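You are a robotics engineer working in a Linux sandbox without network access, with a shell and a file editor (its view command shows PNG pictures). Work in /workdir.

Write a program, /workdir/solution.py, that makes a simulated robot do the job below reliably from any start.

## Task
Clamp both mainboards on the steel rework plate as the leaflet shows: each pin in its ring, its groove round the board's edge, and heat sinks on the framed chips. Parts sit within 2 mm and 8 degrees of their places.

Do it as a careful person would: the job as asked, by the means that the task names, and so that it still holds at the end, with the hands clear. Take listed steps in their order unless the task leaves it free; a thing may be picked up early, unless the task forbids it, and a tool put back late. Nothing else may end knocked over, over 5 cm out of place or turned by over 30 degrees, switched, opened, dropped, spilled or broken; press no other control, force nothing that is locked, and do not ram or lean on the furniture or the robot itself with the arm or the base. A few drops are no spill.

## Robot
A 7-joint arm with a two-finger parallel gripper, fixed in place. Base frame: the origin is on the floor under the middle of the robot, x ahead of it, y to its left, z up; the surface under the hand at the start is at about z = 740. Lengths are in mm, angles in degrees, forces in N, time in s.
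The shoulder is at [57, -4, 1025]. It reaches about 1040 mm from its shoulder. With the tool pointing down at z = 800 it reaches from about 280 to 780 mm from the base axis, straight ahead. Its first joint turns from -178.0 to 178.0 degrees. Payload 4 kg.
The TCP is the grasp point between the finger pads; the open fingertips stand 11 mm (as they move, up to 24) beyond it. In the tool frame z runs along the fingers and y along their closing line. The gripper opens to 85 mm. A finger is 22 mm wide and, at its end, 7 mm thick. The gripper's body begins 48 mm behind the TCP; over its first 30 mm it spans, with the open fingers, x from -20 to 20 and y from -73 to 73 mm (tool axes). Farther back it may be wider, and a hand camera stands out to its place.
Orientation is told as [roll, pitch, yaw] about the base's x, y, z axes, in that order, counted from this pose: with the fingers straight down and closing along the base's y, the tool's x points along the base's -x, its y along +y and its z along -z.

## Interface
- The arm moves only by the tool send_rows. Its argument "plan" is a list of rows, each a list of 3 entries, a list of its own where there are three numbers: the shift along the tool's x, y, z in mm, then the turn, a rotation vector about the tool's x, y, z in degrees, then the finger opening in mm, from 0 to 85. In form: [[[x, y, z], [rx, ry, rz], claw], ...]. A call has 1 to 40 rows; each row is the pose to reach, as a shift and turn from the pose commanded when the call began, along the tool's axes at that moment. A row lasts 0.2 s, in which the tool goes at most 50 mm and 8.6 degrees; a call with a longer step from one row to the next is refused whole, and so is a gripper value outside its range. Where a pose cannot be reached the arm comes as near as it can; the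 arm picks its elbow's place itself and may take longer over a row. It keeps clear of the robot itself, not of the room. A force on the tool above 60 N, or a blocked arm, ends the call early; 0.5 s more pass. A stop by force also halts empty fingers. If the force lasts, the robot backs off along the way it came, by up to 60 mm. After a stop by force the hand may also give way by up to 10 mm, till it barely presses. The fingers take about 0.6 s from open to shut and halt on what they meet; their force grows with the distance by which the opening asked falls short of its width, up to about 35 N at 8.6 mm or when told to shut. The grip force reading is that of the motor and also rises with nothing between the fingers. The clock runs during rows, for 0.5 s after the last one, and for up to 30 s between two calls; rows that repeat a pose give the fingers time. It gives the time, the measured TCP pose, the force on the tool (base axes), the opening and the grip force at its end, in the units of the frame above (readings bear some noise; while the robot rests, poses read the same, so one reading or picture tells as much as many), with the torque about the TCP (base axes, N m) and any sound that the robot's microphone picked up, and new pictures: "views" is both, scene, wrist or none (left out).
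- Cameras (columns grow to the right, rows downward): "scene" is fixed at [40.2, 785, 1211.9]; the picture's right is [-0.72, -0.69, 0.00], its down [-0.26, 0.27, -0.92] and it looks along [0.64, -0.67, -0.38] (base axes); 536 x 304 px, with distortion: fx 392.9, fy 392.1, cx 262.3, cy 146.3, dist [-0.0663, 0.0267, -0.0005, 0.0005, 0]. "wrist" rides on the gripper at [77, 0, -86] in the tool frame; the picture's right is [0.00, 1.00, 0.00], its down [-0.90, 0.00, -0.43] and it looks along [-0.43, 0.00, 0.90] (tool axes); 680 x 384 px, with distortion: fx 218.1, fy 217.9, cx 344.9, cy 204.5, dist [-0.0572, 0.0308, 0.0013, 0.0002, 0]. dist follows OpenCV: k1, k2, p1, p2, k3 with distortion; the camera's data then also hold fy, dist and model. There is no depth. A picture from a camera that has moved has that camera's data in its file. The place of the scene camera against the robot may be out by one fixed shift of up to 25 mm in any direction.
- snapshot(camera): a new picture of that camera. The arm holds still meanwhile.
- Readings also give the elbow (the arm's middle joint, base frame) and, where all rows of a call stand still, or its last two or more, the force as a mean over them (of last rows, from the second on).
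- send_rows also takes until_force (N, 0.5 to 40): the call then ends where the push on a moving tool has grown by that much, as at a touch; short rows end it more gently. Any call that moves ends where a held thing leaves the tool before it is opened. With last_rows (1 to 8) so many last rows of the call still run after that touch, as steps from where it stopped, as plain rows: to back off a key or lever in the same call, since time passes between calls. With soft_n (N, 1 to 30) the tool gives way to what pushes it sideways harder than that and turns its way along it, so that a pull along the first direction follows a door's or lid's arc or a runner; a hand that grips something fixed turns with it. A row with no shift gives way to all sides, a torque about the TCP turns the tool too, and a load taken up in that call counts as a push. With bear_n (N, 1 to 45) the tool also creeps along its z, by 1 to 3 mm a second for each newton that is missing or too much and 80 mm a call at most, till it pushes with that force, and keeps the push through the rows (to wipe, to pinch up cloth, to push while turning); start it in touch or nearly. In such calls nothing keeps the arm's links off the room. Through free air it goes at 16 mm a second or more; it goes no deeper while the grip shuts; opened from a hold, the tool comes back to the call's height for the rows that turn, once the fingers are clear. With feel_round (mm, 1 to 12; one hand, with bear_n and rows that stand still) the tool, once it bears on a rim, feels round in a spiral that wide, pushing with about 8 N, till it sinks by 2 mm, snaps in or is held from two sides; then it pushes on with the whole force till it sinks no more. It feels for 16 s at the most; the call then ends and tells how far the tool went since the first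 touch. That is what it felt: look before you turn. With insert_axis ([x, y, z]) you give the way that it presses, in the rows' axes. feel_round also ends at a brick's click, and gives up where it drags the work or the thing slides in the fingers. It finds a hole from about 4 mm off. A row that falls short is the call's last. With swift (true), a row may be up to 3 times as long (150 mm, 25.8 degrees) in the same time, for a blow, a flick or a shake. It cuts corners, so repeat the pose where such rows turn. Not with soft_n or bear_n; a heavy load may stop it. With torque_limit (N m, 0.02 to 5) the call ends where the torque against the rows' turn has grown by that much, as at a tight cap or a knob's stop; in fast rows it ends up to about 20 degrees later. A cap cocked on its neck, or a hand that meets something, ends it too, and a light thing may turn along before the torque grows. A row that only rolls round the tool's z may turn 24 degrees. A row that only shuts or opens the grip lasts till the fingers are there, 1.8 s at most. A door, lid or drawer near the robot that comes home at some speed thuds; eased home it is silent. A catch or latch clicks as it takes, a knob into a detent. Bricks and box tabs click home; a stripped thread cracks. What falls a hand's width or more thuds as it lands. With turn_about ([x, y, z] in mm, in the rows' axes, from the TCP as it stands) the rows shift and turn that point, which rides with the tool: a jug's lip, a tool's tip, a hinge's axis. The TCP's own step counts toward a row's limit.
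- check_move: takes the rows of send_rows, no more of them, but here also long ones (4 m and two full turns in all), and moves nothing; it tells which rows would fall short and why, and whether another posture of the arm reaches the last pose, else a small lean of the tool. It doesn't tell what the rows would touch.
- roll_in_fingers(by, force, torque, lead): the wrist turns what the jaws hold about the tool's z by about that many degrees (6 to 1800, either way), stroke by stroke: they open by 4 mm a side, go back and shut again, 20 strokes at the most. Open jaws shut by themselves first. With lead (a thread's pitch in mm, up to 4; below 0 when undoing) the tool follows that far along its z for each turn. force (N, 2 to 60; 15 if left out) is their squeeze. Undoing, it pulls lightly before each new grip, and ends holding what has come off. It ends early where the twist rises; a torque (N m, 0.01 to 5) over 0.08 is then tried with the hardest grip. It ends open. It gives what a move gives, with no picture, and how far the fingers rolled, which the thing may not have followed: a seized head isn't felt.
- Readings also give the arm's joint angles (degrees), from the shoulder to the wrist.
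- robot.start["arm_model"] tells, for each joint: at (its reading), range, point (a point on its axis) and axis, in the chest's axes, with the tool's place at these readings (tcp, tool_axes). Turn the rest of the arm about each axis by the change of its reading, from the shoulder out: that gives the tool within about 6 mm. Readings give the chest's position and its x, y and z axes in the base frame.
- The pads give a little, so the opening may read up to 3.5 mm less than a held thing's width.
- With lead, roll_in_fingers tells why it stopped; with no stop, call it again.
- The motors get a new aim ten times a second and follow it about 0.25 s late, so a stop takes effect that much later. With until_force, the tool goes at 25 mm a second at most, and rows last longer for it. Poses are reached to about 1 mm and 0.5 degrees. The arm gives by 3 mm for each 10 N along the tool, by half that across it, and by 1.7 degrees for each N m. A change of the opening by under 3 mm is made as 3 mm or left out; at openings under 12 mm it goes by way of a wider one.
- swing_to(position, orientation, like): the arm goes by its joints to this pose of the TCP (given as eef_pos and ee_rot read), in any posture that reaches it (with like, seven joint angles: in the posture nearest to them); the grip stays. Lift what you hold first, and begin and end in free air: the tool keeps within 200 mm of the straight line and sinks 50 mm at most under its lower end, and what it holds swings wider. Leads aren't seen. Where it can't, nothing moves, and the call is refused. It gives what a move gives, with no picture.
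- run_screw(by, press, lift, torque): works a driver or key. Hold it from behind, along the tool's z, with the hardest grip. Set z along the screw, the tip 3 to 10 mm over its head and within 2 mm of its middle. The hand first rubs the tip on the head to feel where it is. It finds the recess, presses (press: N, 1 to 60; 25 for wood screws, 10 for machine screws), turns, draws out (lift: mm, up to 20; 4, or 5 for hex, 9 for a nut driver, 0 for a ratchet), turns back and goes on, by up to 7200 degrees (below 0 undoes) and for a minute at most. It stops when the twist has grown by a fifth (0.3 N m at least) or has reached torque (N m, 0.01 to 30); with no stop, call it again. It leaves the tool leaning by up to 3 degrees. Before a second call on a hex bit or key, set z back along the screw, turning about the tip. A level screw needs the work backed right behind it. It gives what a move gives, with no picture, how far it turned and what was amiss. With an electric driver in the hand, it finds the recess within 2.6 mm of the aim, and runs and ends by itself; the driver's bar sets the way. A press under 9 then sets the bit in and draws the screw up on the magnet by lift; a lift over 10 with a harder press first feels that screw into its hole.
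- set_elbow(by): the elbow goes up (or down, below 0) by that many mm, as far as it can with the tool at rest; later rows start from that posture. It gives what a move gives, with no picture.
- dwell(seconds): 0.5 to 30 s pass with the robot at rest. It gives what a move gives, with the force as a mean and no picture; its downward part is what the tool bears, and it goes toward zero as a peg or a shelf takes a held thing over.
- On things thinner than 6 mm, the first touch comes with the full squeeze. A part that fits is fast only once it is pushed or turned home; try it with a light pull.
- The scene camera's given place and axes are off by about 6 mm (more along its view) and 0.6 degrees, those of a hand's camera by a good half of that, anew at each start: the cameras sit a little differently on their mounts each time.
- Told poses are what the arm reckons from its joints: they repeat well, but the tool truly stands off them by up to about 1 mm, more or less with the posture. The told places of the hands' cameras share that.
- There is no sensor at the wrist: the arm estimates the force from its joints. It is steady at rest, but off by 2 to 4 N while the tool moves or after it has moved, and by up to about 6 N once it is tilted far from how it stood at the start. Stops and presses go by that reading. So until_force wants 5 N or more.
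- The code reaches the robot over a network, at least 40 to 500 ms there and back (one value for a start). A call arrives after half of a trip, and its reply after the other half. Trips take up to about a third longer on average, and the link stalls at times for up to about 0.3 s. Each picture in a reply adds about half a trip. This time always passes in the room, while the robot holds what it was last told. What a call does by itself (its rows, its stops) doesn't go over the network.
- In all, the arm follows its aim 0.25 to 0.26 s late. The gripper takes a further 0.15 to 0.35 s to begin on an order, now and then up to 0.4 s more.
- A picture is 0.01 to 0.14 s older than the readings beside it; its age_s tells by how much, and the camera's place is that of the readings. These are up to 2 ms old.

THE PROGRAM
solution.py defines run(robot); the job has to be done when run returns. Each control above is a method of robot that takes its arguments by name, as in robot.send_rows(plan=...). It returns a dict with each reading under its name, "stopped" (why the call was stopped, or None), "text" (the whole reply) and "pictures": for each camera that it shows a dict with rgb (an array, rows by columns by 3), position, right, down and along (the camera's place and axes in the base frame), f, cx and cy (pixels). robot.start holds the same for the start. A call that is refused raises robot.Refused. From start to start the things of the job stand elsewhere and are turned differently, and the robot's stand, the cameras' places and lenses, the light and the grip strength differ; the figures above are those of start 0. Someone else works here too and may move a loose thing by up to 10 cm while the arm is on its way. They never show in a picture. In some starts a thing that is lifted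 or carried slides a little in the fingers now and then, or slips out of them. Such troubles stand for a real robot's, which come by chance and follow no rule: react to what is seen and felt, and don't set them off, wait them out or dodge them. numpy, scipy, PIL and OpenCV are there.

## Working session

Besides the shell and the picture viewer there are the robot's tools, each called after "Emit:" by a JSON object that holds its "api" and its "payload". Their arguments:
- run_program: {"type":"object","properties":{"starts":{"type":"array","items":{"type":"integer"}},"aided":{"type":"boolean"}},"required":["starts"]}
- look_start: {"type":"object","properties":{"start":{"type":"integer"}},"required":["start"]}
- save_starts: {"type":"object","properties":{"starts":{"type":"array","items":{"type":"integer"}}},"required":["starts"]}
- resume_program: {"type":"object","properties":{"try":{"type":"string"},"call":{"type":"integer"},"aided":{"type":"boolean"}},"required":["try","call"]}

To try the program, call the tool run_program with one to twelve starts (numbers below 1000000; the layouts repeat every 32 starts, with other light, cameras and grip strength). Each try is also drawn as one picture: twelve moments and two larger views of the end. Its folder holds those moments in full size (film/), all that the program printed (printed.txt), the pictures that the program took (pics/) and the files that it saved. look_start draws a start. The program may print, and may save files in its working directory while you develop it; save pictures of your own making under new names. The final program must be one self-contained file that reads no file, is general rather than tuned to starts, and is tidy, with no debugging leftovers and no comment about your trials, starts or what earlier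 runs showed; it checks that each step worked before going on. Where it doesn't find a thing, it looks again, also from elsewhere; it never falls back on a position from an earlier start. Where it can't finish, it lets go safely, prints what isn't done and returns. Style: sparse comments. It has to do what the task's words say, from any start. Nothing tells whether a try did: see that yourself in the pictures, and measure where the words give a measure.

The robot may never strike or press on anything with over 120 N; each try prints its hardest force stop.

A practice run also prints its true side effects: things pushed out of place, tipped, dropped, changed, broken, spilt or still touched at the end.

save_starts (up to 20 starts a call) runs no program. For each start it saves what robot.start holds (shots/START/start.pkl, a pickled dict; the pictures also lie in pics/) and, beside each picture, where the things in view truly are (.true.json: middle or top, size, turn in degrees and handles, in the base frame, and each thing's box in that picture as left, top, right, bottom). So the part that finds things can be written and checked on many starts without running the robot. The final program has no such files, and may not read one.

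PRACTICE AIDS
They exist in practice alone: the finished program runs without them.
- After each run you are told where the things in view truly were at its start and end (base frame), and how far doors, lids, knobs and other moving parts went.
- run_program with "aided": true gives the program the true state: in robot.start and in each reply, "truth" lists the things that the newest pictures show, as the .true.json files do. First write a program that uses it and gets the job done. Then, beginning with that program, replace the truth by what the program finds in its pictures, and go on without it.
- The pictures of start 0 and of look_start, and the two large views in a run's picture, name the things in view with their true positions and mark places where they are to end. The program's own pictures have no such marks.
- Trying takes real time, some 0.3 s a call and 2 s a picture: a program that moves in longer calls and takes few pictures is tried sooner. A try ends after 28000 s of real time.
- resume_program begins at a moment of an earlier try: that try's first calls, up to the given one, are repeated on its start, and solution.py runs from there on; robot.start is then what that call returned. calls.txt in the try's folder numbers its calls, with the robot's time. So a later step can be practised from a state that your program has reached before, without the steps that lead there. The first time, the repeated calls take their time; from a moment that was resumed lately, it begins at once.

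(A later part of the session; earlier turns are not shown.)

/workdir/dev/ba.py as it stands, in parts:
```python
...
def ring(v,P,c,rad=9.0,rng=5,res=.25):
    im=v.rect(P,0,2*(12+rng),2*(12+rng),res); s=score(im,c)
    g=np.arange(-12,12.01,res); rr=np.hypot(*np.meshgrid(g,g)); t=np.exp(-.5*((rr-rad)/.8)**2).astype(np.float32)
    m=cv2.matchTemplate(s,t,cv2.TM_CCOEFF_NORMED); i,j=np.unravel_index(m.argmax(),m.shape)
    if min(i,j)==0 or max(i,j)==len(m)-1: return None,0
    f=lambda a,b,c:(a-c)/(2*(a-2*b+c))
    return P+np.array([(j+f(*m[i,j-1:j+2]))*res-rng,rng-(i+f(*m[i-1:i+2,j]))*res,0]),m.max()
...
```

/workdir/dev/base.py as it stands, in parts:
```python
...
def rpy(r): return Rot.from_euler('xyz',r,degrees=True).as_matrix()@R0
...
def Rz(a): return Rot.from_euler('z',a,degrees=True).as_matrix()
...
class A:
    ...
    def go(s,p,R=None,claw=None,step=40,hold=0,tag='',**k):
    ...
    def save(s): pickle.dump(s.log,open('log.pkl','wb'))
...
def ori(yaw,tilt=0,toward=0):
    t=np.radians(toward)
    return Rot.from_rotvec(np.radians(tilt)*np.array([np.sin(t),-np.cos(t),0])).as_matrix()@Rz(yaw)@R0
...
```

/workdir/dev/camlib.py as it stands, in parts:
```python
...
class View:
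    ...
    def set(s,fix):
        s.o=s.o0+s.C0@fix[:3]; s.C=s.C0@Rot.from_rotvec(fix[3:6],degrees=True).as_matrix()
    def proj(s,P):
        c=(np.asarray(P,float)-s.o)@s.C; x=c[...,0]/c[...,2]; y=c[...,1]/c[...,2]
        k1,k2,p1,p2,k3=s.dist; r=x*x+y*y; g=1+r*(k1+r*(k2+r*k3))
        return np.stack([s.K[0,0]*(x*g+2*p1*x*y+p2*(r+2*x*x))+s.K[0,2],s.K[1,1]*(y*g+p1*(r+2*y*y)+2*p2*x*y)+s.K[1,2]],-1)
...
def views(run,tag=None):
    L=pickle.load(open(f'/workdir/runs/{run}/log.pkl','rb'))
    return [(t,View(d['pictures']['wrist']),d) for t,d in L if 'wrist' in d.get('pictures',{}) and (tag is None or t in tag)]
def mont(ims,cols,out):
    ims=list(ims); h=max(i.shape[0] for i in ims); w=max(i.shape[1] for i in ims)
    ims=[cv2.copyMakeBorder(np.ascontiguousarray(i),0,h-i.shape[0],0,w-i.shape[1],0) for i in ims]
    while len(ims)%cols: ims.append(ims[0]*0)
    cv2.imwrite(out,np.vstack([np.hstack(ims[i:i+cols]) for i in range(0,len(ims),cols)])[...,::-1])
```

View /workdir/pics/a.png

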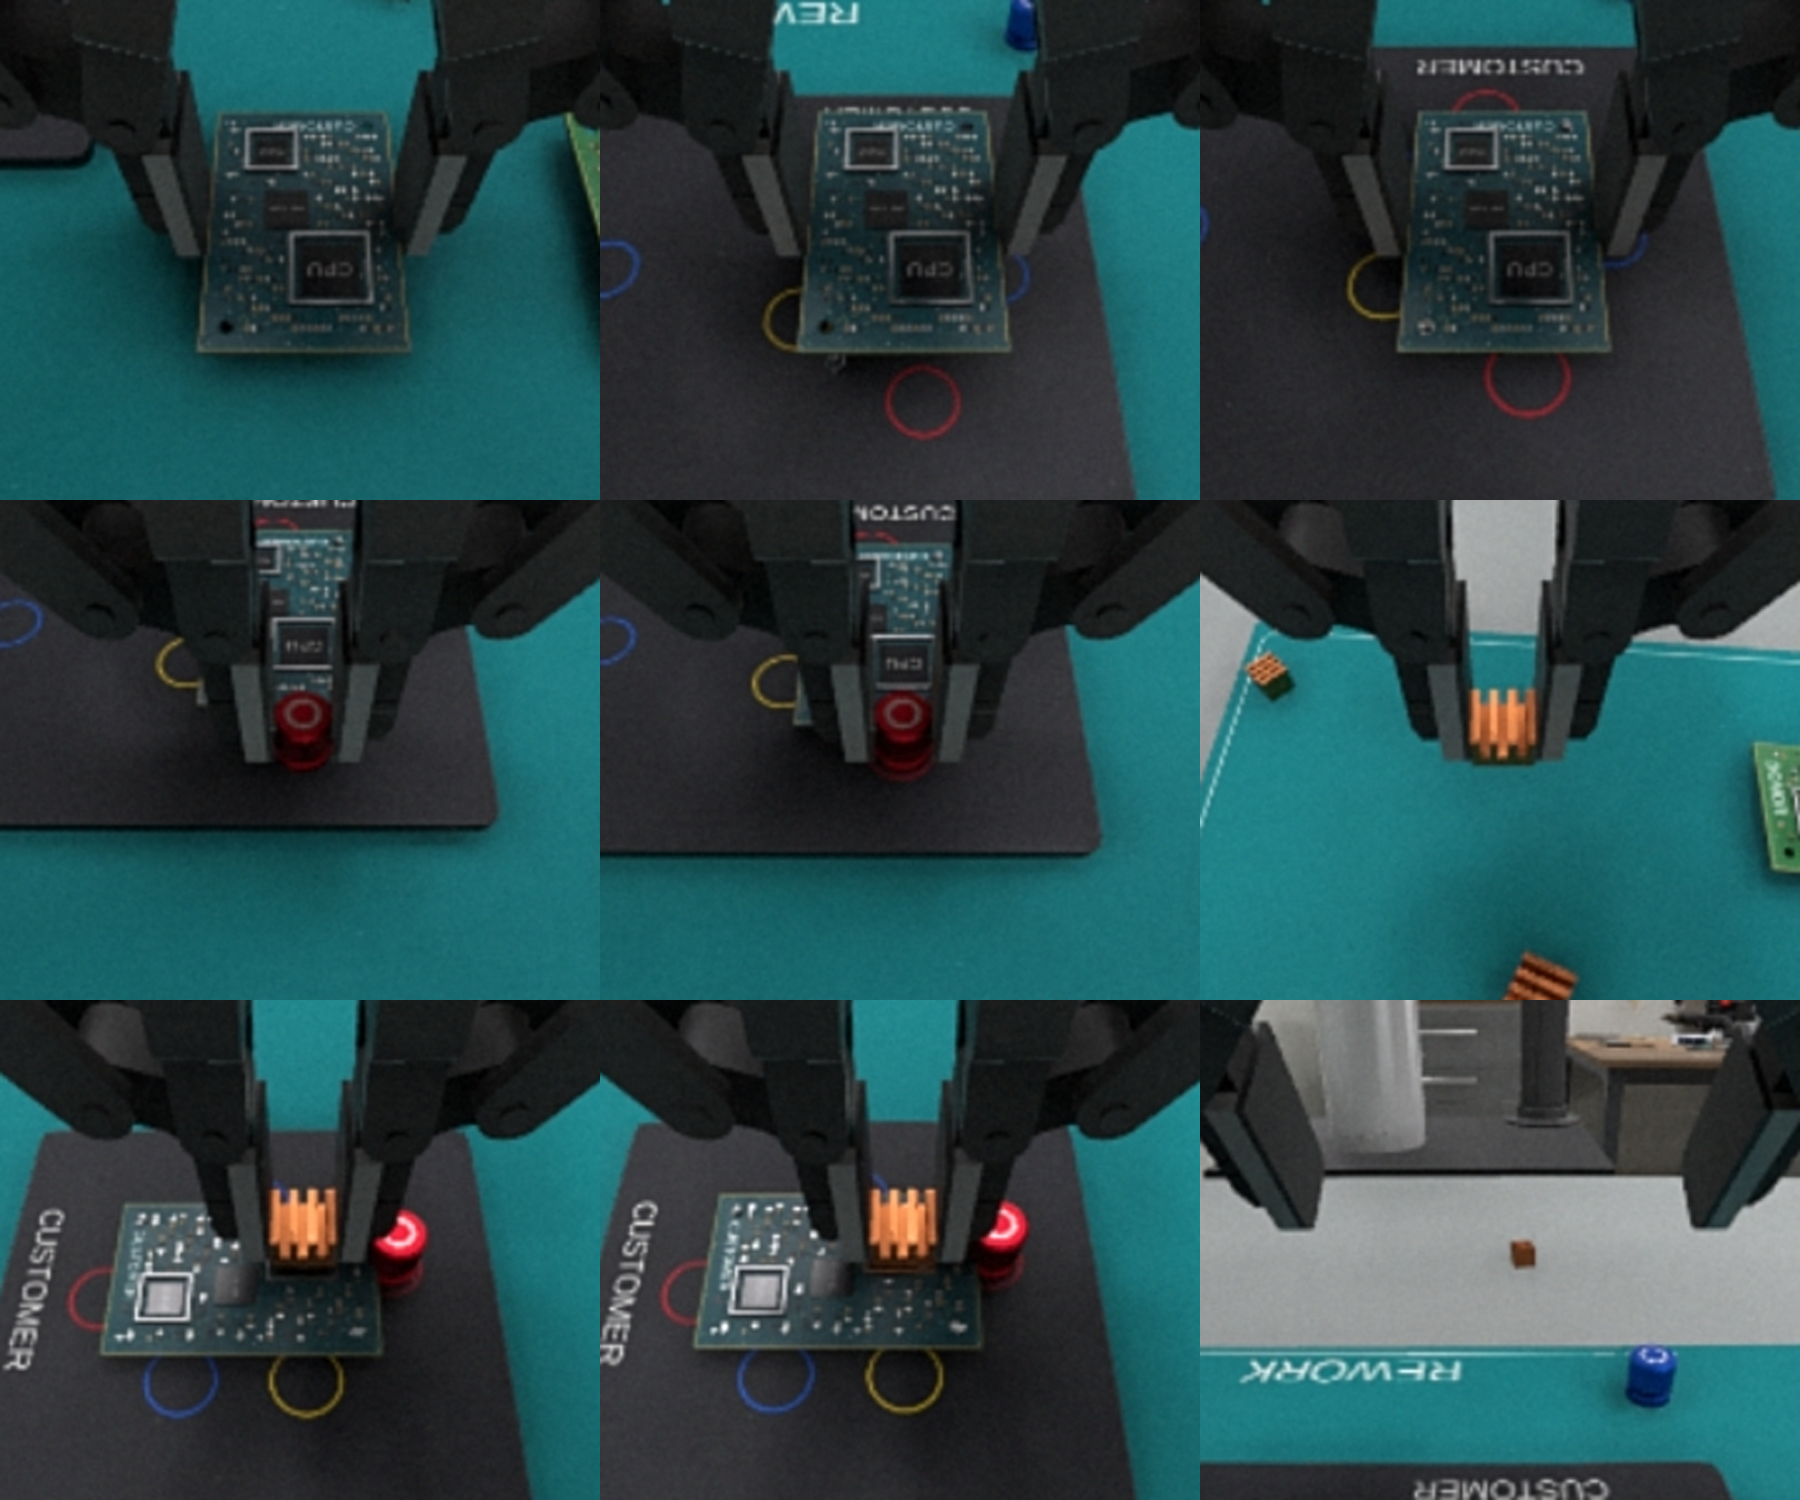

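```bash
cd /workdir; python3 - <<'E'
exec(open('dev/camlib.py').read())
fix=np.load('dev/fix16.npy')
V=views('005_start16',['fing','fing46','fing16','fing11'])
ims=[]
for t,v,d in V:
    v.set(fix); p=np.array(d['eef_pos']); R=rpy(d['ee_rot']); w=d['opening']
    tp=10.9+.957*(np.sqrt(57.15**2-(w/2-4.9)**2)-43.04)
    c=v.proj(p+R@[5,w/2+4,tp-8]).round().astype(int); S=9
    x0,y0=c[0]-25,c[1]-40
    im=cv2.resize(np.clip((v.rgb[y0:y0+80,x0:x0+60]/255.)**.55*255,0,255).astype(np.uint8),None,fx=S,fy=S,interpolation=cv2.INTER_CUBIC)
    for q in ([11,w/2,tp],[-11,w/2,tp],[11,w/2+7,tp],[11,w/2+7,tp-37.5],[11,w/2,tp-37.5]):
        u=(v.proj(p+R@q)-[x0,y0]+.5)*S; cv2.circle(im,tuple(u.astype(int)),3,(255,0,0),-1)
    for h in (0,5,10,15):
      for k in (7,10,13):
        u=(v.proj(p+R@[7,w/2+k,tp-h])-[x0,y0]+.5)*S; cv2.circle(im,tuple(u.astype(int)),2,(0,255,0),-1)
    ims.append(im[::-1])
mont(ims[:3],3,'pics/a.png')
d=pickle.load(open('shots/7/start.pkl','rb')); a=d['pictures']['scene']['rgb'][20:100,270:360]
d=pickle.load(open('shots/11/start.pkl','rb')); b=d['pictures']['scene']['rgb'][20:100,205:305]
mont([cv2.resize(np.clip((x/255.)**.5*255,0,255).astype(np.uint8),None,fx=7,fy=7,interpolation=cv2.INTER_CUBIC) for x in (a,b)],2,'pics/b.png')
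E
```

```text
(no output)
```

View /workdir/pics/a.png

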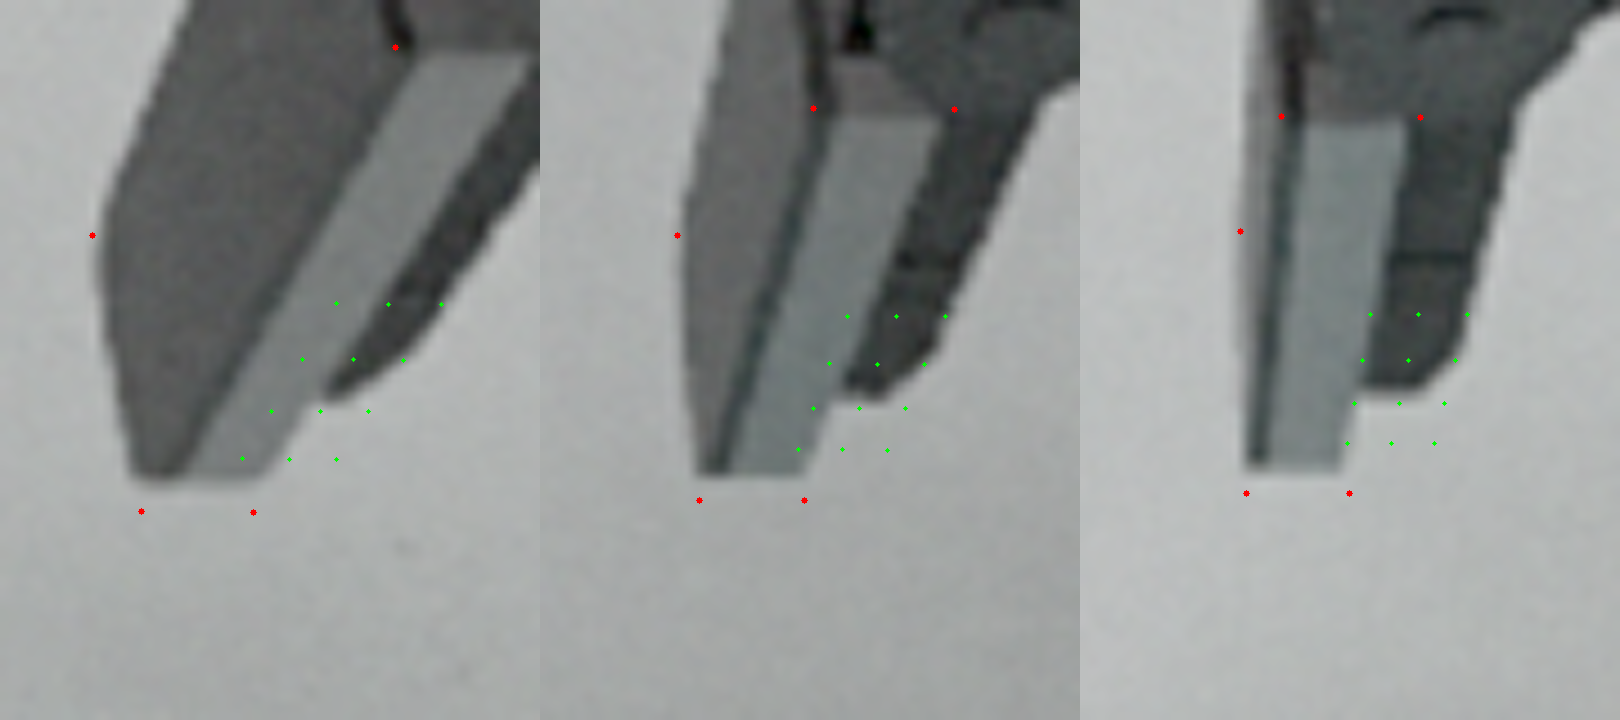

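View /workdir/pics/b.png

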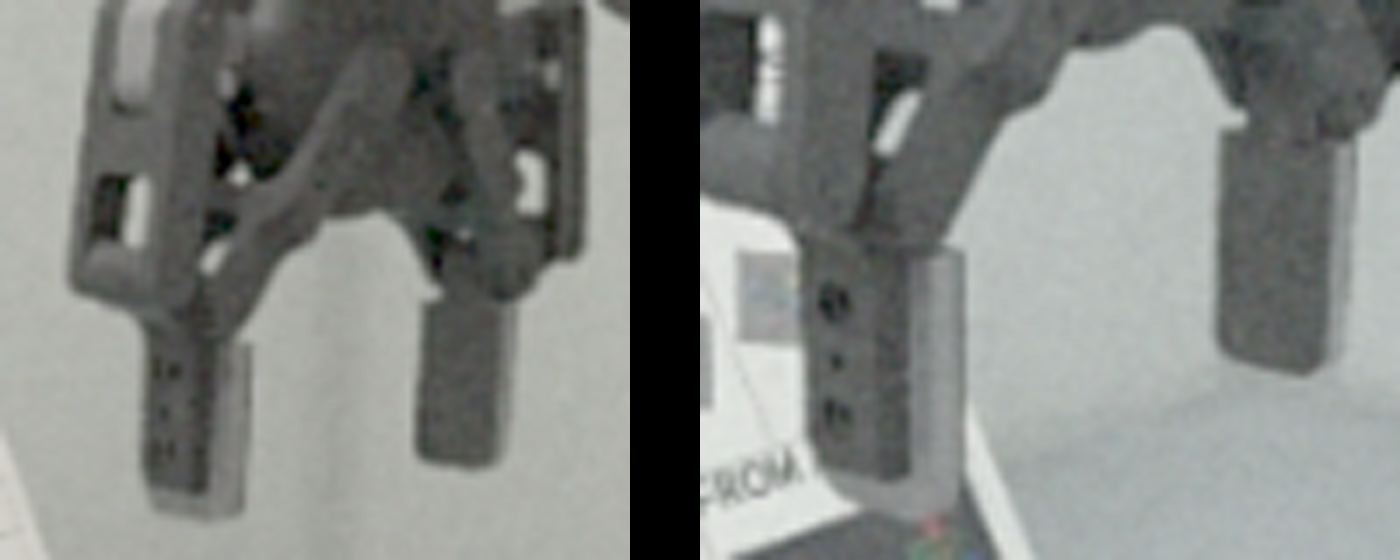

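```bash
cd /workdir; sed -n 34,42p runs/006_start16/calls.txt; cat > dev/e4.py <<'E'
def tip(w): return 10.9+.957*(np.sqrt(57.15**2-(w/2-4.9)**2)-43.04)
def run(robot):
    a=A(robot); print(robot.start.keys()); a.claw=22
    def tr(n):
        for t in a.d.get('truth',[]):
            if n in t['name'] and np.hypot(*(np.array(t['centre'][:2])-a.mp[:2]))<40: print('   truth',t['centre'],t['yaw'],t['tilt'])
    def P(x,y,z=0): return np.array([575,65,0])+Rz(-90)@[x,y,z]
    try:
        a.go(P(-62,15,830),ori(90),claw=11,hold=3)
        y=20.
        for h in (767.5,766,764,762):
            for k in range(7):
                a.go(P(-62,y-4,h+24.4),step=10,hold=1) if k==0 else None
                a.go(P(-62,y-2+k*.6,h+24.4),hold=2,tag='push %.1f outer %.1f'%(h,575+y-2+k*.6+12.5),views='wrist' if k in (0,3,6) else 'none'); tr('pin')
            y+=1.6
        a.go(P(40,0,830),ori(180),claw=85); a.go(P(40,-30,800),hold=2,tag='fine',views='wrist')
        rng=np.random.default_rng(0); p=a.p.copy()
        for k in range(24):
            if k%6==0:
                p=P(40,-30,800)+rng.normal(size=3)*3; a.go(p+[0,0,20],step=20); a.go(p,step=10,hold=2,tag='fine',views='wrist')
            elif k%6==5:
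                p=p-[0,0,2]; a.go(a.p-[0,0,2],step=1,hold=2,tag='fine',views='wrist')
            else:
                if k%6==3: p=p+np.r_[rng.normal(size=2)*.7,0]
                a.go(a.p+(p-a.mp),hold=2,tag='fine',views='wrist')
            a.log[-1][1]['want']=p.copy(); a.log[-1][1]['cmd']=a.p.copy()
    finally:
        a.save(); print(' '*3000)
E
cat dev/base.py dev/e4.py > solution.py
```

```text
34 68.2 s send_rows
35 69.7 s send_rows
36 71.4 s send_rows
37 72.6 s send_rows
38 74.8 s send_rows
39 76.5 s send_rows
40 79.8 s send_rows
41 81.3 s send_rows
42 83.2 s send_rows
```

Emit:
{"api": "resume_program", "payload": {"try": "006_start16", "call": 39, "aided": true}}

```text
start 16: the program ran to its end; ended at 181 s after 63 calls; force stops 0; side effects: none; picture: runs/007_start16/film.png
truly, at the start (base frame, mm): customer mainboard middle [665.0, 235.0, 756.0], turned -90.0 degrees; donor mainboard middle [665.0, 330.0, 756.0], turned -90.0 degrees; steel rework plate middle [575.0, 65.0, 753.0], turned -90.0 degrees; red clamp pin middle [675.0, -37.0, 754.0], turned -17.0 degrees; red clamp pin middle [673.0, -82.0, 754.0], turned 108.0 degrees; blue clamp pin middle [471.0, 168.0, 754.0], turned -102.0 degrees; blue clamp pin middle [673.0, -259.0, 754.0], turned 50.0 degrees; yellow clamp pin middle [638.0, -164.0, 754.0], turned 29.0 degrees; red clamp pin middle [516.0, -252.0, 754.0], turned 113.0 degrees; red clamp pin middle [709.0, -14.0, 754.0], turned 14.0 degrees; blue clamp pin middle [739.0, 35.0, 754.0], turned 60.0 degrees; blue clamp pin middle [429.0, -195.0, 748.0], turned 171.0 degrees; large heat sink middle [560.0, 267.0, 751.0], turned 68.0 degrees; small heat sink middle [457.0, 372.0, 751.0], turned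 -42.0 degrees; large heat sink middle [545.0, 324.0, 751.0], turned 4.0 degrees; small heat sink middle [350.0, 131.0, 745.0], turned -168.0 degrees
truly, at the end (base frame, mm): customer mainboard middle [576.0, 122.0, 758.0], turned -90.0 degrees; donor mainboard middle [665.0, 330.0, 756.0], turned -90.0 degrees; steel rework plate middle [576.0, 65.0, 753.0], turned -90.0 degrees; red clamp pin middle [631.0, 126.0, 760.0], turned -17.0 degrees; red clamp pin middle [673.0, -82.0, 754.0], turned 108.0 degrees; blue clamp pin middle [471.0, 168.0, 754.0], turned -102.0 degrees; blue clamp pin middle [673.0, -259.0, 754.0], turned 50.0 degrees; yellow clamp pin middle [638.0, -164.0, 754.0], turned 29.0 degrees; red clamp pin middle [516.0, -252.0, 754.0], turned 113.0 degrees; red clamp pin middle [709.0, -14.0, 754.0], turned 14.0 degrees; blue clamp pin middle [739.0, 35.0, 754.0], turned 60.0 degrees; blue clamp pin middle [429.0, -195.0, 748.0], turned 171.0 degrees; large heat sink middle [560.0, 267.0, 751.0], turned 68.0 degrees; small heat sink middle [457.0, 372.0, 751.0], turned -42.0 degrees; large heat sink middle [545.0, 324.0, 751.0], turned 4.0 degrees; small heat sink middle [350.0, 131.0, 745.0], turned -168.0 degrees
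```

```bash
cd /workdir; D=$(ls -d runs/007*); echo $D; grep -v fine $D/printed.txt | paste - - | cut -c1-200 | sed 's/op 1.*truth/truth/'
```

```text
runs/007_start16
dict_keys(['stopped', 'text', 'clock', 'eef_pos', 'ee_rot', 'force', 'mean force', 'moment', 'opening', 'grip_force', 'joint angles', 'elbow', "joints allow a turn about the tool's z of", 'chest posit
   truth [614.0, 127.0, 760.0] -18.0 0	push 767.5 outer 606.1 t 85.6 at [593.3 127.2 791.6] err [-0.3  0.2 -0.3] F [-0.8, 0.2, 0.2] op 10.8 0.1  
   truth [614.0, 127.0, 760.0] -18.0 0	push 767.5 outer 606.7 t 87.0 at [594.4 127.2 791.4] err [ 0.2  0.2 -0.5] F [-1.8, 0.7, 0.1] op 10.8 0.0  
   truth [614.0, 127.0, 760.0] -18.0 0	push 767.5 outer 607.3 t 88.4 at [594.5 127.2 791.5] err [-0.3  0.2 -0.4] F [-1.8, 0.7, 0.1] op 10.8 0.1  
   truth [614.0, 127.0, 760.0] -18.0 0	push 767.5 outer 607.9 t 90.2 at [595.4 127.7 791.4] err [ 0.   0.7 -0.5] F [-2.0, -0.5, 0.3] op 10.8 0.1  
   truth [614.0, 127.0, 760.0] -18.0 0	push 767.5 outer 608.5 t 91.7 at [596.  127.1 791.6] err [ 0.   0.1 -0.3] F [-2.3, -0.6, 0.2] op 10.8 0.1  
   truth [614.0, 127.0, 760.0] -18.0 0	push 767.5 outer 609.1 t 93.1 at [597.  127.6 792. ] err [0.4 0.6 0.1] F [-2.3, -0.6, 0.7] op 10.8 0.0  
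   truth [614.0, 127.0, 760.0] -18.0 0	push 766.0 outer 607.1 t 95.9 at [594.9 127.6 790.1] err [ 0.3  0.6 -0.3] F [-1.7, 1.2, 0.6] op 10.8 0.2  
   truth [614.0, 127.0, 760.0] -18.0 0	push 766.0 outer 607.7 t 97.6 at [594.9 127.6 790.1] err [-0.3  0.6 -0.3] F [-1.6, 1.2, 0.6] op 10.8 0.1  
   truth [614.0, 127.0, 760.0] -18.0 0	push 766.0 outer 608.3 t 99.0 at [596.1 127.5 790.1] err [ 0.3  0.5 -0.3] F [-3.1, 1.4, 1.0] op 10.8 0.0  
   truth [615.0, 127.0, 760.0] -18.0 0	push 766.0 outer 608.9 t 100.6 at [596.  127.5 790.1] err [-0.4  0.5 -0.3] F [-3.0, 1.3, 0.9] op 10.3 0.0  
   truth [615.0, 127.0, 760.0] -18.0 0	push 766.0 outer 609.5 t 102.3 at [597.2 127.4 790.1] err [ 0.2  0.4 -0.3] F [-3.3, 1.6, 0.9] op 10.3 0.1  
   truth [616.0, 127.0, 760.0] -18.0 0	push 766.0 outer 610.1 t 103.7 at [597.3 127.3 790.1] err [-0.3  0.3 -0.3] F [-2.8, 1.3, 0.7] op 10.8 0.1  
   truth [616.0, 127.0, 760.0] -18.0 0	push 766.0 outer 610.7 t 105.2 at [598.  127.5 790.2] err [-0.2  0.5 -0.2] F [-3.3, 1.4, 0.9] op 10.3 0.1  
   truth [617.0, 127.0, 760.0] -18.0 0	push 764.0 outer 608.7 t 108.1 at [596.5 127.4 787.7] err [ 0.3  0.4 -0.7] F [-0.4, 0.8, 0.5] op 10.8 0.0  
   truth [617.0, 127.0, 760.0] -18.0 0	push 764.0 outer 609.3 t 109.9 at [596.5 127.4 787.8] err [-0.3  0.4 -0.6] F [-0.3, 0.8, 0.5] op 10.8 0.0  
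   truth [617.0, 127.0, 760.0] -18.0 0	push 764.0 outer 609.9 t 111.5 at [597.4 127.3 787.8] err [ 0.   0.3 -0.6] F [-0.9, 1.0, -0.2] op 10.8 0.0  
   truth [617.0, 127.0, 760.0] -18.0 0	push 764.0 outer 610.5 t 112.9 at [597.4 127.4 787.9] err [-0.6  0.4 -0.5] F [-0.9, 0.9, -0.2] op 10.8 0.0  
   truth [617.0, 127.0, 760.0] -18.0 0	push 764.0 outer 611.1 t 114.6 at [598.3 127.4 787.9] err [-0.3  0.4 -0.5] F [-2.4, 1.5, 0.3] op 10.3 0.1  
   truth [618.0, 127.0, 760.0] -18.0 0	push 764.0 outer 611.7 t 116.0 at [598.4 127.4 787.9] err [-0.8  0.4 -0.5] F [-2.1, 1.4, 0.1] op 10.3 0.0  
   truth [618.0, 127.0, 760.0] -18.0 0	push 764.0 outer 612.3 t 117.5 at [599.7 127.1 787.9] err [-0.1  0.1 -0.5] F [-2.8, 1.0, 0.3] op 10.3 0.0  
   truth [619.0, 127.0, 760.0] -18.0 0	push 762.0 outer 610.3 t 120.6 at [597.6 127.2 786.3] err [-0.2  0.2 -0.1] F [0.0, 0.7, 1.2] op 10.8 0.0  
   truth [619.0, 127.0, 760.0] -17.0 0	push 762.0 outer 610.9 t 122.3 at [598.7 127.4 786.4] err [0.3 0.4 0. ] F [-2.0, 1.4, 2.6] op 10.8 0.0  
   truth [619.0, 127.0, 760.0] -17.0 0	push 762.0 outer 611.5 t 123.8 at [598.7 127.4 786.4] err [-0.3  0.4  0. ] F [-2.0, 1.6, 3.4] op 10.8 0.1  
   truth [619.0, 127.0, 760.0] -17.0 0	push 762.0 outer 612.1 t 125.2 at [600.  127.4 786.4] err [0.4 0.4 0. ] F [-2.1, 0.9, 2.8] op 10.8 0.1  
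   truth [620.0, 128.0, 760.0] -17.0 0	push 762.0 outer 612.7 t 126.8 at [600.  127.4 786.4] err [-0.2  0.4  0. ] F [-2.1, 0.9, 2.9] op 10.8 0.0  
   truth [620.0, 127.0, 760.0] -17.0 0	push 762.0 outer 613.3 t 128.3 at [600.8 127.6 786.4] err [0.  0.6 0. ] F [-3.1, 1.0, 3.6] op 10.3 0.1  
   truth [621.0, 127.0, 760.0] -17.0 0	push 762.0 outer 613.9 t 129.7 at [600.8 127.5 786.4] err [-0.6  0.5  0. ] F [-2.9, 0.9, 3.3] op 10.3 0.1  
   truth [621.0, 127.0, 760.0] -17.0 0	                                                                                                                                                                 
```

```bash
cd /workdir; cat > dev/fine.py <<'E'
import sys; sys.argv=['x']
__name__='m'
exec(open('dev/ba.py').read())
RINGS=[('r',-62,39.15),('y',-28.75,16),('b',-28.75,-16),('b',-83.25,2),('r',-52,-39.15),('r',62,39.15),('b',83.25,6),('b',28.75,0),('r',51,-39.15)]
fix=np.load('dev/fix16.npy')
V=views('007_start16',['fine'])
Q=np.array([[x,y,0] for c,x,y in RINGS])@Rz(-90).T+[576,65.3,752]
for t,v,d in V[1:]:
    v.set(fix); obs=[]
    for j in range(5,9):
        p,q=ring(v,Q[j],RINGS[j][0],8.7)
        if q>.6: obs.append((j,v.proj(p)))
    r=least_squares(lambda x:np.concatenate([v.proj(Q[j]-x)-u for j,u in obs]),np.zeros(3))
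    R=rpy(d['ee_rot']); ce=v.o0-R@[77,0,-86]; tr=ce+r.x
    print(len(obs),'cmd-want',d['cmd']-d['want'],'eef-want',d['eef_pos']-d['want'],'cam-want',ce-d['want'],'true-want',tr-d['want'],d['joint angles'][:4],np.array(d['ee_rot']))
E
python3 dev/fine.py
```

```text
4 cmd-want [0. 0. 0.] eef-want [-0.18  0.6  -0.52] cam-want [-0.13  1.47 -0.22] true-want [-0.08  0.37  0.52] [1.8, 40.9, -1.5, 96.7] [  0.   -0.3 179.8]
4 cmd-want [ 0.18 -0.6   0.52] eef-want [ 0.52 -0.   -0.72] cam-want [ 0.37  0.67 -0.42] true-want [ 0.56 -0.4   0.42] [1.7, 41.0, -1.5, 96.6] [  0.   -0.3 179.8]
4 cmd-want [-0.35 -0.59  1.24] eef-want [ 0.12 -0.2   0.88] cam-want [0.12 0.67 0.95] true-want [ 0.39 -0.48  1.78] [1.7, 40.8, -1.5, 96.6] [  0.   -0.2 179.8]
4 cmd-want [-0.47 -0.39  0.36] eef-want [-0.15  0.17 -0.42] cam-want [ 0.    0.84 -0.12] true-want [ 0.15 -0.05  0.63] [1.7, 40.9, -1.5, 96.6] [  0.   -0.3 179.8]
4 cmd-want [-0.32 -0.56  0.79] eef-want [-0.05  0.17 -0.32] cam-want [ 0.1   0.84 -0.02] true-want [ 0.2  -0.04  0.77] [1.7, 40.9, -1.5, 96.6] [  0.   -0.3 179.8]
4 cmd-want [-0.32 -0.56  0.79] eef-want [-0.55 -0.43  0.58] cam-want [-0.5   0.44  0.78] true-want [-0.33 -0.68  1.55] [1.6, 41.0, -1.5, 96.8] [  0.   -0.3 179.8]
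4 cmd-want [0. 0. 0.] eef-want [ 0.02  0.59 -1.14] cam-want [ 0.07  1.36 -0.84] true-want [0.07 0.29 0.07] [2.3, 41.0, -1.5, 96.4] [  0.   -0.3 179.8]
4 cmd-want [-0.02 -0.59  1.14] eef-want [ 0.72 -0.21  0.66] cam-want [0.92 0.46 0.43] true-want [ 0.98 -0.49  1.3 ] [2.2, 40.9, -1.5, 96.3] [  0.   -0.2 179.8]
4 cmd-want [-0.73 -0.38  0.48] eef-want [-0.38 -0.21  0.16] cam-want [-0.23  0.46  0.16] true-want [-0.16 -0.47  0.97] [2.2, 40.8, -1.5, 96.5] [  0.   -0.3 179.8]
4 cmd-want [-0.35 -0.16  0.32] eef-want [0.11 0.67 0.26] cam-want [0.26 1.44 0.16] true-want [0.33 0.45 1.03] [2.2, 40.8, -1.5, 96.5] [  0.   -0.3 179.8]
4 cmd-want [-0.45 -0.84  0.06] eef-want [-0.19 -0.63 -0.84] cam-want [ 0.06  0.04 -0.84] true-want [ 0.12 -0.93 -0.07] [2.1, 40.9, -1.5, 96.6] [  0.   -0.3 179.8]
4 cmd-want [-0.45 -0.84  0.06] eef-want [-0.19 -0.73 -1.04] cam-want [-0.24 -0.06 -1.14] true-want [ 0.03 -0.9  -0.2 ] [2.1, 41.1, -1.5, 96.6] [  0.   -0.3 179.8]
4 cmd-want [0. 0. 0.] eef-want [ 0.17  0.58 -0.62] cam-want [ 0.32  0.85 -0.42] true-want [0.44 0.03 0.13] [1.9, 41.7, -1.5, 97.4] [  0.   -0.3 179.8]
4 cmd-want [-0.17 -0.58  0.62] eef-want [ 0.17  0.58 -0.52] cam-want [ 0.32  0.85 -0.32] true-want [0.47 0.02 0.23] [1.9, 41.7, -1.5, 97.4] [  0.   -0.3 179.8]
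4 cmd-want [-0.34 -1.15  1.15] eef-want [ 0.07 -0.92  0.18] cam-want [ 0.12 -0.45  0.48] true-want [ 0.25 -1.41  1.36] [1.7, 41.5, -1.5, 97.4] [  0.   -0.3 179.8]
4 cmd-want [-0.41 -0.23  0.97] eef-want [ 0.22 -0.05  0.28] cam-want [0.27 0.42 0.58] true-want [ 0.38 -0.47  1.39] [1.7, 41.5, -1.5, 97.4] [  0.   -0.3 179.8]
4 cmd-want [-0.63 -0.18  0.7 ] eef-want [ 0.22 -0.05  0.28] cam-want [0.27 0.42 0.48] true-want [ 0.37 -0.49  1.36] [1.7, 41.5, -1.5, 97.4] [  0.   -0.3 179.8]
4 cmd-want [-0.63 -0.18  0.7 ] eef-want [ 0.32  0.05 -0.12] cam-want [ 0.17  0.92 -0.02] true-want [ 0.39 -0.2   1.04] [1.8, 41.8, -1.5, 97.5] [  0.   -0.3 179.8]
4 cmd-want [0. 0. 0.] eef-want [-0.    0.33 -0.55] cam-want [ 0.05  0.9  -0.55] true-want [ 0.28 -0.17  0.2 ] [1.7, 41.0, -1.5, 97.3] [  0.   -0.3 179.8]
4 cmd-want [ 0.   -0.33  0.55] eef-want [ 0.1   0.33 -0.45] cam-want [ 0.15  0.9  -0.45] true-want [ 0.3  -0.16  0.27] [1.7, 41.0, -1.5, 97.3] [  0.   -0.3 179.8]
4 cmd-want [-0.09 -0.67  1.  ] eef-want [-0.    0.33  0.45] cam-want [0.25 0.9  0.65] true-want [ 0.37 -0.12  1.4 ] [1.7, 40.9, -1.5, 97.3] [  0.   -0.3 179.8]
4 cmd-want [-0.09 -1.    0.55] eef-want [-0.39 -0.4   0.35] cam-want [-0.04  0.17  0.55] true-want [ 0.04 -0.85  1.3 ] [1.7, 40.9, -1.5, 97.3] [  0.   -0.3 179.8]
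4 cmd-want [ 0.3 -0.6  0.2] eef-want [ 0.61  0.2  -0.85] cam-want [ 0.46  0.67 -0.75] true-want [ 0.82 -0.18  0.23] [1.7, 41.1, -1.5, 97.1] [  0.   -0.3 179.8]
4 cmd-want [ 0.3 -0.6  0.2] eef-want [ 0.71  0.   -0.85] cam-want [ 0.66  0.57 -0.65] true-want [ 0.84 -0.19  0.21] [1.7, 41.3, -1.5, 97.2] [  0.   -0.3 179.8]
```

```bash
cd /workdir; mkdir -p src; cat > src/a_geom.py <<'E'
"""Clamps both mainboards on the rework plate: boards, then their pins, then the heat sinks."""
import itertools
from dataclasses import dataclass, field

import cv2
import numpy as np
from scipy.optimize import least_squares
from scipy.spatial.transform import Rotation

UP = np.array([0.0, 0.0, 1.0])
TOOL_DOWN = np.diag([-1.0, 1.0, -1.0])
CAMERA = np.array([77.0, 0.0, -86.0])


class Failed(Exception):
    """A step did not work."""


def vec(*values):
    return np.array(values, float)


def unit(v):
    return v / np.linalg.norm(v)


def spin(rotvec):
    return cv2.Rodrigues(np.radians(np.asarray(rotvec, float)))[0]


def rotvec(R):
    return Rotation.from_matrix(R).as_rotvec(degrees=True)


def rz(angle):
    return spin([0, 0, angle])


def heading(v):
    return np.degrees(np.arctan2(v[1], v[0]))


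def wrap(angle, period=360):
    return (angle + period / 2) % period - period / 2


def angle_between(a, b):
    return np.degrees(np.arccos(np.clip(np.dot(a, b), -1, 1)))


def align(a, b):
    """The least rotation that takes unit vector a to b."""
    axis = np.cross(a, b)
    return spin(axis / (np.linalg.norm(axis) + 1e-12) * angle_between(a, b))


def tool(yaw, tilt=0.0, toward=0.0):
    """Fingers down at that yaw, then leant so that they point toward that heading."""
    return spin(tilt * rz(toward) @ [0, -1, 0]) @ rz(yaw) @ TOOL_DOWN


def tip_length(opening):
    """How far the fingertips stand beyond the TCP."""
    return 10.9 + 0.957 * (np.sqrt(57.15 ** 2 - (opening / 2 - 4.9) ** 2) - 43.04)


def lattice(*axes):
    return np.array(list(itertools.product(*axes)), float)


@dataclass
class Pose:
    p: np.ndarray
    R: np.ndarray

    def __call__(self, points):
        return np.asarray(points, float) @ self.R.T + self.p

    def __matmul__(self, other):
        return Pose(self(other.p), self.R @ other.R)

    def local(self, points):
        return (np.asarray(points, float) - self.p) @ self.R

    def inverse(self):
        return Pose(-self.p @ self.R, self.R.T)

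    def shifted(self, shift):
        return Pose(self.p + shift, self.R)

    def nudged(self, x):
        """Shifted by x[:3] and turned by x[3:], along its own axes."""
        return Pose(self(x[:3]), self.R @ spin(x[3:6]))

    @property
    def yaw(self):
        return heading(self.R[:, 0])

    @property
    def tilt(self):
        return angle_between(self.R[:, 2], UP)

E
cat > src/c_arm.py <<'E'

def hand_points(opening):
    """Points on the outside of the hand, in the tool frame."""
    tip, half = tip_length(opening), opening / 2
    finger = np.vstack([
        lattice(np.linspace(-9, 9, 5), [half, half + 3.5, half + 7], [tip]),
        lattice([-11, 11], [half, half + 7], tip - vec(2, 8, 14, 20, 28, 37)),
        lattice([-7, 0, 7], [half + 12], tip - vec(5, 10, 20, 30)),
        lattice([-14, 0, 14], [half + 8, half + 24], [tip - 38]),
        lattice([-20, 0, 20], [10, 30, 50 + half / 2], [-35, -48, -78])])
    round_ = np.radians(np.arange(0, 360, 30))
    wrist = np.vstack([np.c_[46 * np.cos(round_), 46 * np.sin(round_), np.full(12, z)] for z in (-80, -130, -200, -310)])
    camera = np.vstack([lattice([x], np.linspace(-26, 26, 5), [z]) for x, z in ((58, -92), (79, -82), (100, -73), (110, -100))])
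    return np.vstack([finger, finger * [1, -1, 1], wrist, camera])


class Arm:
    """Moves the tool along checked paths and keeps the commanded pose."""

    def __init__(self, robot):
        self.robot = robot
        model = robot.start["arm_model"]
        joints = np.array(model["point"]) + robot.start["chest position"]
        tcp = np.array(model["tcp"]) + robot.start["chest position"]
        self.shoulder = vec(*joints[0, :2], joints[1, 2])
        self.upper, self.fore, self.hand = np.linalg.norm(np.diff([joints[1], joints[3], joints[5], tcp], axis=0), axis=1)
        self.read(robot.start)
        self.aim, self.claw = self.pose, 85.0

    def read(self, reply):
        self.reply = reply
        self.pose = Pose(vec(*reply["eef_pos"]), Rotation.from_euler("xyz", reply["ee_rot"], degrees=True).as_matrix() @ TOOL_DOWN)
        self.opening = reply["opening"]

    def joints(self, pose):
        """Joint angles with the elbow straight up, or None where they lack a margin to their limits."""
        w = pose.p - self.hand * pose.R[:, 2] - self.shoulder
        d = np.linalg.norm(w)
        bend = np.degrees(np.arccos(np.clip((d * d - self.upper ** 2 - self.fore ** 2) / (2 * self.upper * self.fore), -1, 1)))
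        if not 19 < bend < 138:
            return None
        lift = np.degrees(np.arccos(w[2] / d) - np.arcsin(self.fore * np.sin(np.radians(bend)) / d))
        M = (rz(heading(w)) @ spin([0, lift + bend, 0])).T @ pose.R
        q = vec(heading(w), lift, 0, bend, -heading(M[:, 2]), angle_between(M[:, 2], UP), wrap(heading(M[2]), 360))
        return q if abs(q[4]) < 130 and 14 < q[5] < 110 and abs(q[6]) < 158 else None

    @staticmethod
    def line(a, b, long_way=False, step=45.0):
        """Poses from a (left out) to b, with lean and yaw changing evenly."""
        leans = [align(-UP, x.R[:, 2]) for x in (a, b)]
        yaws = [heading((lean.T @ x.R @ TOOL_DOWN)[:, 0]) for lean, x in zip(leans, (a, b))]
        la, lb = map(rotvec, leans)
        turn = wrap(yaws[1] - yaws[0])
        if long_way:
            turn -= np.copysign(360, turn)
        n = int(np.ceil(max(np.linalg.norm(b.p - a.p) / step, (abs(turn) + np.linalg.norm(lb - la)) / 7.8, 1e-6)))
        return [Pose(a.p + t * (b.p - a.p), spin(la + t * (lb - la)) @ rz(yaws[0] + t * turn) @ TOOL_DOWN)
                for t in np.arange(1, n + 1) / n]

    def route(self, a, b, free):
        """A path from a to b that the joints can follow and on which free(pose) holds."""
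        def via(x, rise, pull):
            out = x.p[:2] - self.shoulder[:2]
            inner = vec(*(self.shoulder[:2] + out * (1 - pull + pull * 500 / np.linalg.norm(out))), x.p[2] + rise)
            return Pose(inner, x.R)

        def upright(x):
            return Pose(x.p, align(x.R[:, 2], -UP) @ x.R)

        detours = [([a], [b])]
        for rise, pull in ((15, 0.3), (30, 0.6), (40, 1.0)):
            detours.append(([a, via(a, rise, pull)], [via(b, rise, pull), b]))
        va, vb = via(a, 50, 1.0), via(b, 50, 1.0)
        detours.append(([a, va, upright(va)], [upright(vb), vb, b]))
        for (head, tail), long_way in itertools.product(detours, (False, True)):
            stops = head + tail
            path = [x for i in range(len(stops) - 1) for x in self.line(stops[i], stops[i + 1], long_way and i == len(head) - 1)]
            q = [self.joints(x) for x in path]
            if any(x is None for x in q[1:]):
                continue
            q = [x for x in [self.joints(a)] + q if x is not None]
            if np.abs(np.diff(q, axis=0)).max(initial=0) < 40 and all(free(x) for x in path[:-1]):
                return path
        return None

    def follow(self, path, claw=None, look=False, **options):
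        """Runs along the poses; returns False if a force ended the move early."""
        self.claw = self.claw if claw is None else float(np.clip(claw, 0, 85))
        while path:
            start, rows = self.aim, []
            for x in path[:40]:
                rel = start.inverse() @ x
                if np.linalg.norm(rotvec(rel.R)) > 165:
                    break
                rows.append([rel.p.tolist(), rotvec(rel.R).tolist(), self.claw])
            last, part, path = path[len(rows) - 1], path[:len(rows)], path[len(rows):]
            self.read(self.robot.send_rows(plan=rows, views="wrist" if look and not path else "none", **options))
            if self.reply["stopped"] or np.linalg.norm(self.pose.p - last.p) > 6:
                nearest = min([start] + part, key=lambda x: np.linalg.norm(x.p - self.pose.p))
                steady = np.linalg.norm(rotvec(nearest.R.T @ self.pose.R)) < 1
                self.aim = Pose(self.pose.p, nearest.R if steady else self.pose.R)
                return False
            self.aim = last
        return True

    def straight(self, goal, step=45.0, rest=0, **options):
        return self.follow(self.line(self.aim, goal, step=step) + [goal] * rest, **options)

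    def set_claw(self, claw, **options):
        self.follow([self.aim] * 2, claw, **options)

    def swing(self, goal):
        euler = Rotation.from_matrix(goal.R @ TOOL_DOWN).as_euler("xyz", degrees=True)
        self.read(self.robot.swing_to(position=goal.p.tolist(), orientation=euler.tolist(), like=self.joints(goal).tolist()))
        self.aim = goal if np.linalg.norm(self.pose.p - goal.p) < 4 else self.pose

E
cat > dev/e5.py <<'E'
import pickle
def run(robot):
    arm=Arm(robot); log=[('start',robot.start)]
    T=robot.start['truth']; f=lambda n:[t for t in T if n in t['name']]
    cu=f('customer')[0]; Rm=rz(cu['yaw']+90); mat=Pose(vec(*cu['centre'][:2],740)-Rm@[75,170,0],Rm)
    n=Rm@vec(-.866,0,.5); foot=mat([178,0,0]); H=hand_points(85)
    def gap(x):
        P=x(H); return min(((P-foot)@n).min(),P[:,2].min()-772)
    free=lambda x:gap(x)>5
    def go(x,tag,info=None):
        path=arm.route(arm.aim,x,free)
        if path is None: print('no route',tag); return
        ok=arm.follow(path+[x,x],look=True); r=arm.reply; r['info']=info; log.append((tag,r))
        print(tag,r['clock'],ok,len(path),np.round(np.array(r['joint angles'])-arm.joints(x)),r['joint angles'][6])
    def view(t,R,d,off): return Pose(t-d*(R@spin([0,-off,0])@UP)-R@CAMERA,R)
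    try:
        c=np.round(mat.p[1],-1)
        arm.swing(Pose(vec(440,c,980),tool(180)))
        for x,y in ((440,180),(650,180),(650,-180),(440,-180)):
            p=mat([x-590,y,220]); az=heading(p-arm.shoulder)
            for tl in (0,5,10,15,20):
                g=Pose(p,tool(180,tl,0))
                if arm.joints(g) is not None and free(g): break
            go(g,'survey')
        pl=vec(*f('plate')[0]['centre']); az=heading(pl-arm.shoulder)
        for yaw,d in ((50,190),(130,160),(230,190),(310,160)): go(view(pl,tool(az+yaw),d,14),'plate')
        odd=[t for t in T if t['tilt']]
        rest=[t for t in T if not t['tilt'] and 'sink' in t['name']][:2]+f('yellow')+[f('red')[0],f('blue')[0]]
        for t in f('mainboard')+odd+rest:
            c=vec(*t['centre']); az=heading(c-arm.shoulder); seen=[]
            cands=[]
            for yaw,tl,off in itertools.product(range(30,331,30),(0,10,20,30),(0,14,27)):
                g=view(c,tool(az+yaw,tl,az),150 if off<20 else 170,off)
                if arm.joints(g) is not None and gap(g)>8: cands.append((g,unit(g(CAMERA)-c),tl+abs(yaw-180)/20))
            for k in range(3 if t['tilt'] else 2):
                if not cands: break
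                def cost(x):
                    if not seen: return x[2]+abs(angle_between(x[1],UP)-5)
                    return x[2]*.3-min(50,min(angle_between(x[1],s) for s in seen))+max(0,angle_between(x[1],UP)-40)*2
                g,d,_=min(cands,key=cost); seen.append(d); go(g,t['name'],t)
    finally:
        pickle.dump(log,open('log.pkl','wb')); print(' '*3000)
E
cat src/a_geom.py src/c_arm.py dev/e5.py > solution.py
python3 - <<'E'
import pickle
exec(open('solution.py').read())
np.set_printoptions(precision=1,suppress=True,linewidth=200)
class R: start=pickle.load(open('shots/16/start.pkl','rb'))
a=Arm(R); print(a.upper,a.fore,a.hand,a.shoulder)
L=pickle.load(open('runs/005_start16/log.pkl','rb'))
for t,d in L[1::4]:
    if 'eef_pos' in d: a.read(d); print(np.array(d['joint angles']),a.joints(a.pose))
E
```

```text
420.87131049763894 314.44134588186716 309.50008077543373 [  60.     0.1 1024.9]
[ 13.1  19.2  -0.5  91.8   0.4  69.  -13.7] [ 13.5  19.1   0.   91.9   0.2  68.9 -13.6]
[ 10.3  36.8   1.4  84.2  -0.8  59.  -98.7] [  9.6  36.9   0.   84.1   0.1  59.  -99.6]
[ 3.3 36.3 -2.3 85.4  1.6 58.3 83.6] [ 4.9 36.2  0.  85.4  0.  58.3 84.8]
[ 12.8  22.5   1.2 128.1  43.4   6.7 -54. ] None
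[ -6.8  37.9   0.3  92.7 -24.9  54.6 -22.8] [ -6.8  37.8   0.   92.8 -24.8  54.4 -22.9]
[  18.2   45.     1.7   84.7   -1.4   50.4 -105.9] [  17.4   45.     0.    84.6    0.1   50.4 -107.2]
[ 9.  43.1  0.6 89.  -0.4 47.9 81.8] [ 8.8 43.1  0.  88.9  0.1 48.  81.2]
[ 0.7 38.5 -0.4 99.   0.2 42.5 -1.1] [ 1.1 38.5  0.  99.  -0.1 42.5 -0.9]
[-5.1 37.5 -2.5 86.8  1.7 55.7 92. ] [-3.4 37.4  0.  86.9 -0.  55.6 93.3]
[  24.4   49.9    1.2   74.1   -3.3   44.4 -101.4] [  23.9   49.9    0.    74.1   -2.    44.3 -102.5]
[ 30.5  51.2   0.7  72.6  -0.7  46.  -29.7] [ 30.3  51.2   0.   72.6   0.1  46.  -30.4]
[23.5 51.5 -1.5 72.7 -0.9 40.8 86.2] [24.4 51.4  0.  72.9 -2.5 40.7 87.3]
[-31.3  19.8   1.3 112.4  -0.7  47.6  33.1] [-32.1  19.8   0.  112.4  -0.   47.6  32.2]
[-31.3  19.8   1.3 112.4  -0.7  47.6  33.1] [-32.1  19.8   0.  112.4  -0.   47.6  32.2]
[-31.6  34.4   0.9 119.6  -1.2  25.8  33.5] [-32.   34.4   0.  119.6  -0.1  25.7  32.2]
[-31.6  19.8   0.9 112.4  -0.5  47.6  32.9] [-32.1  19.9   0.  112.4  -0.   47.5  32.2]
```

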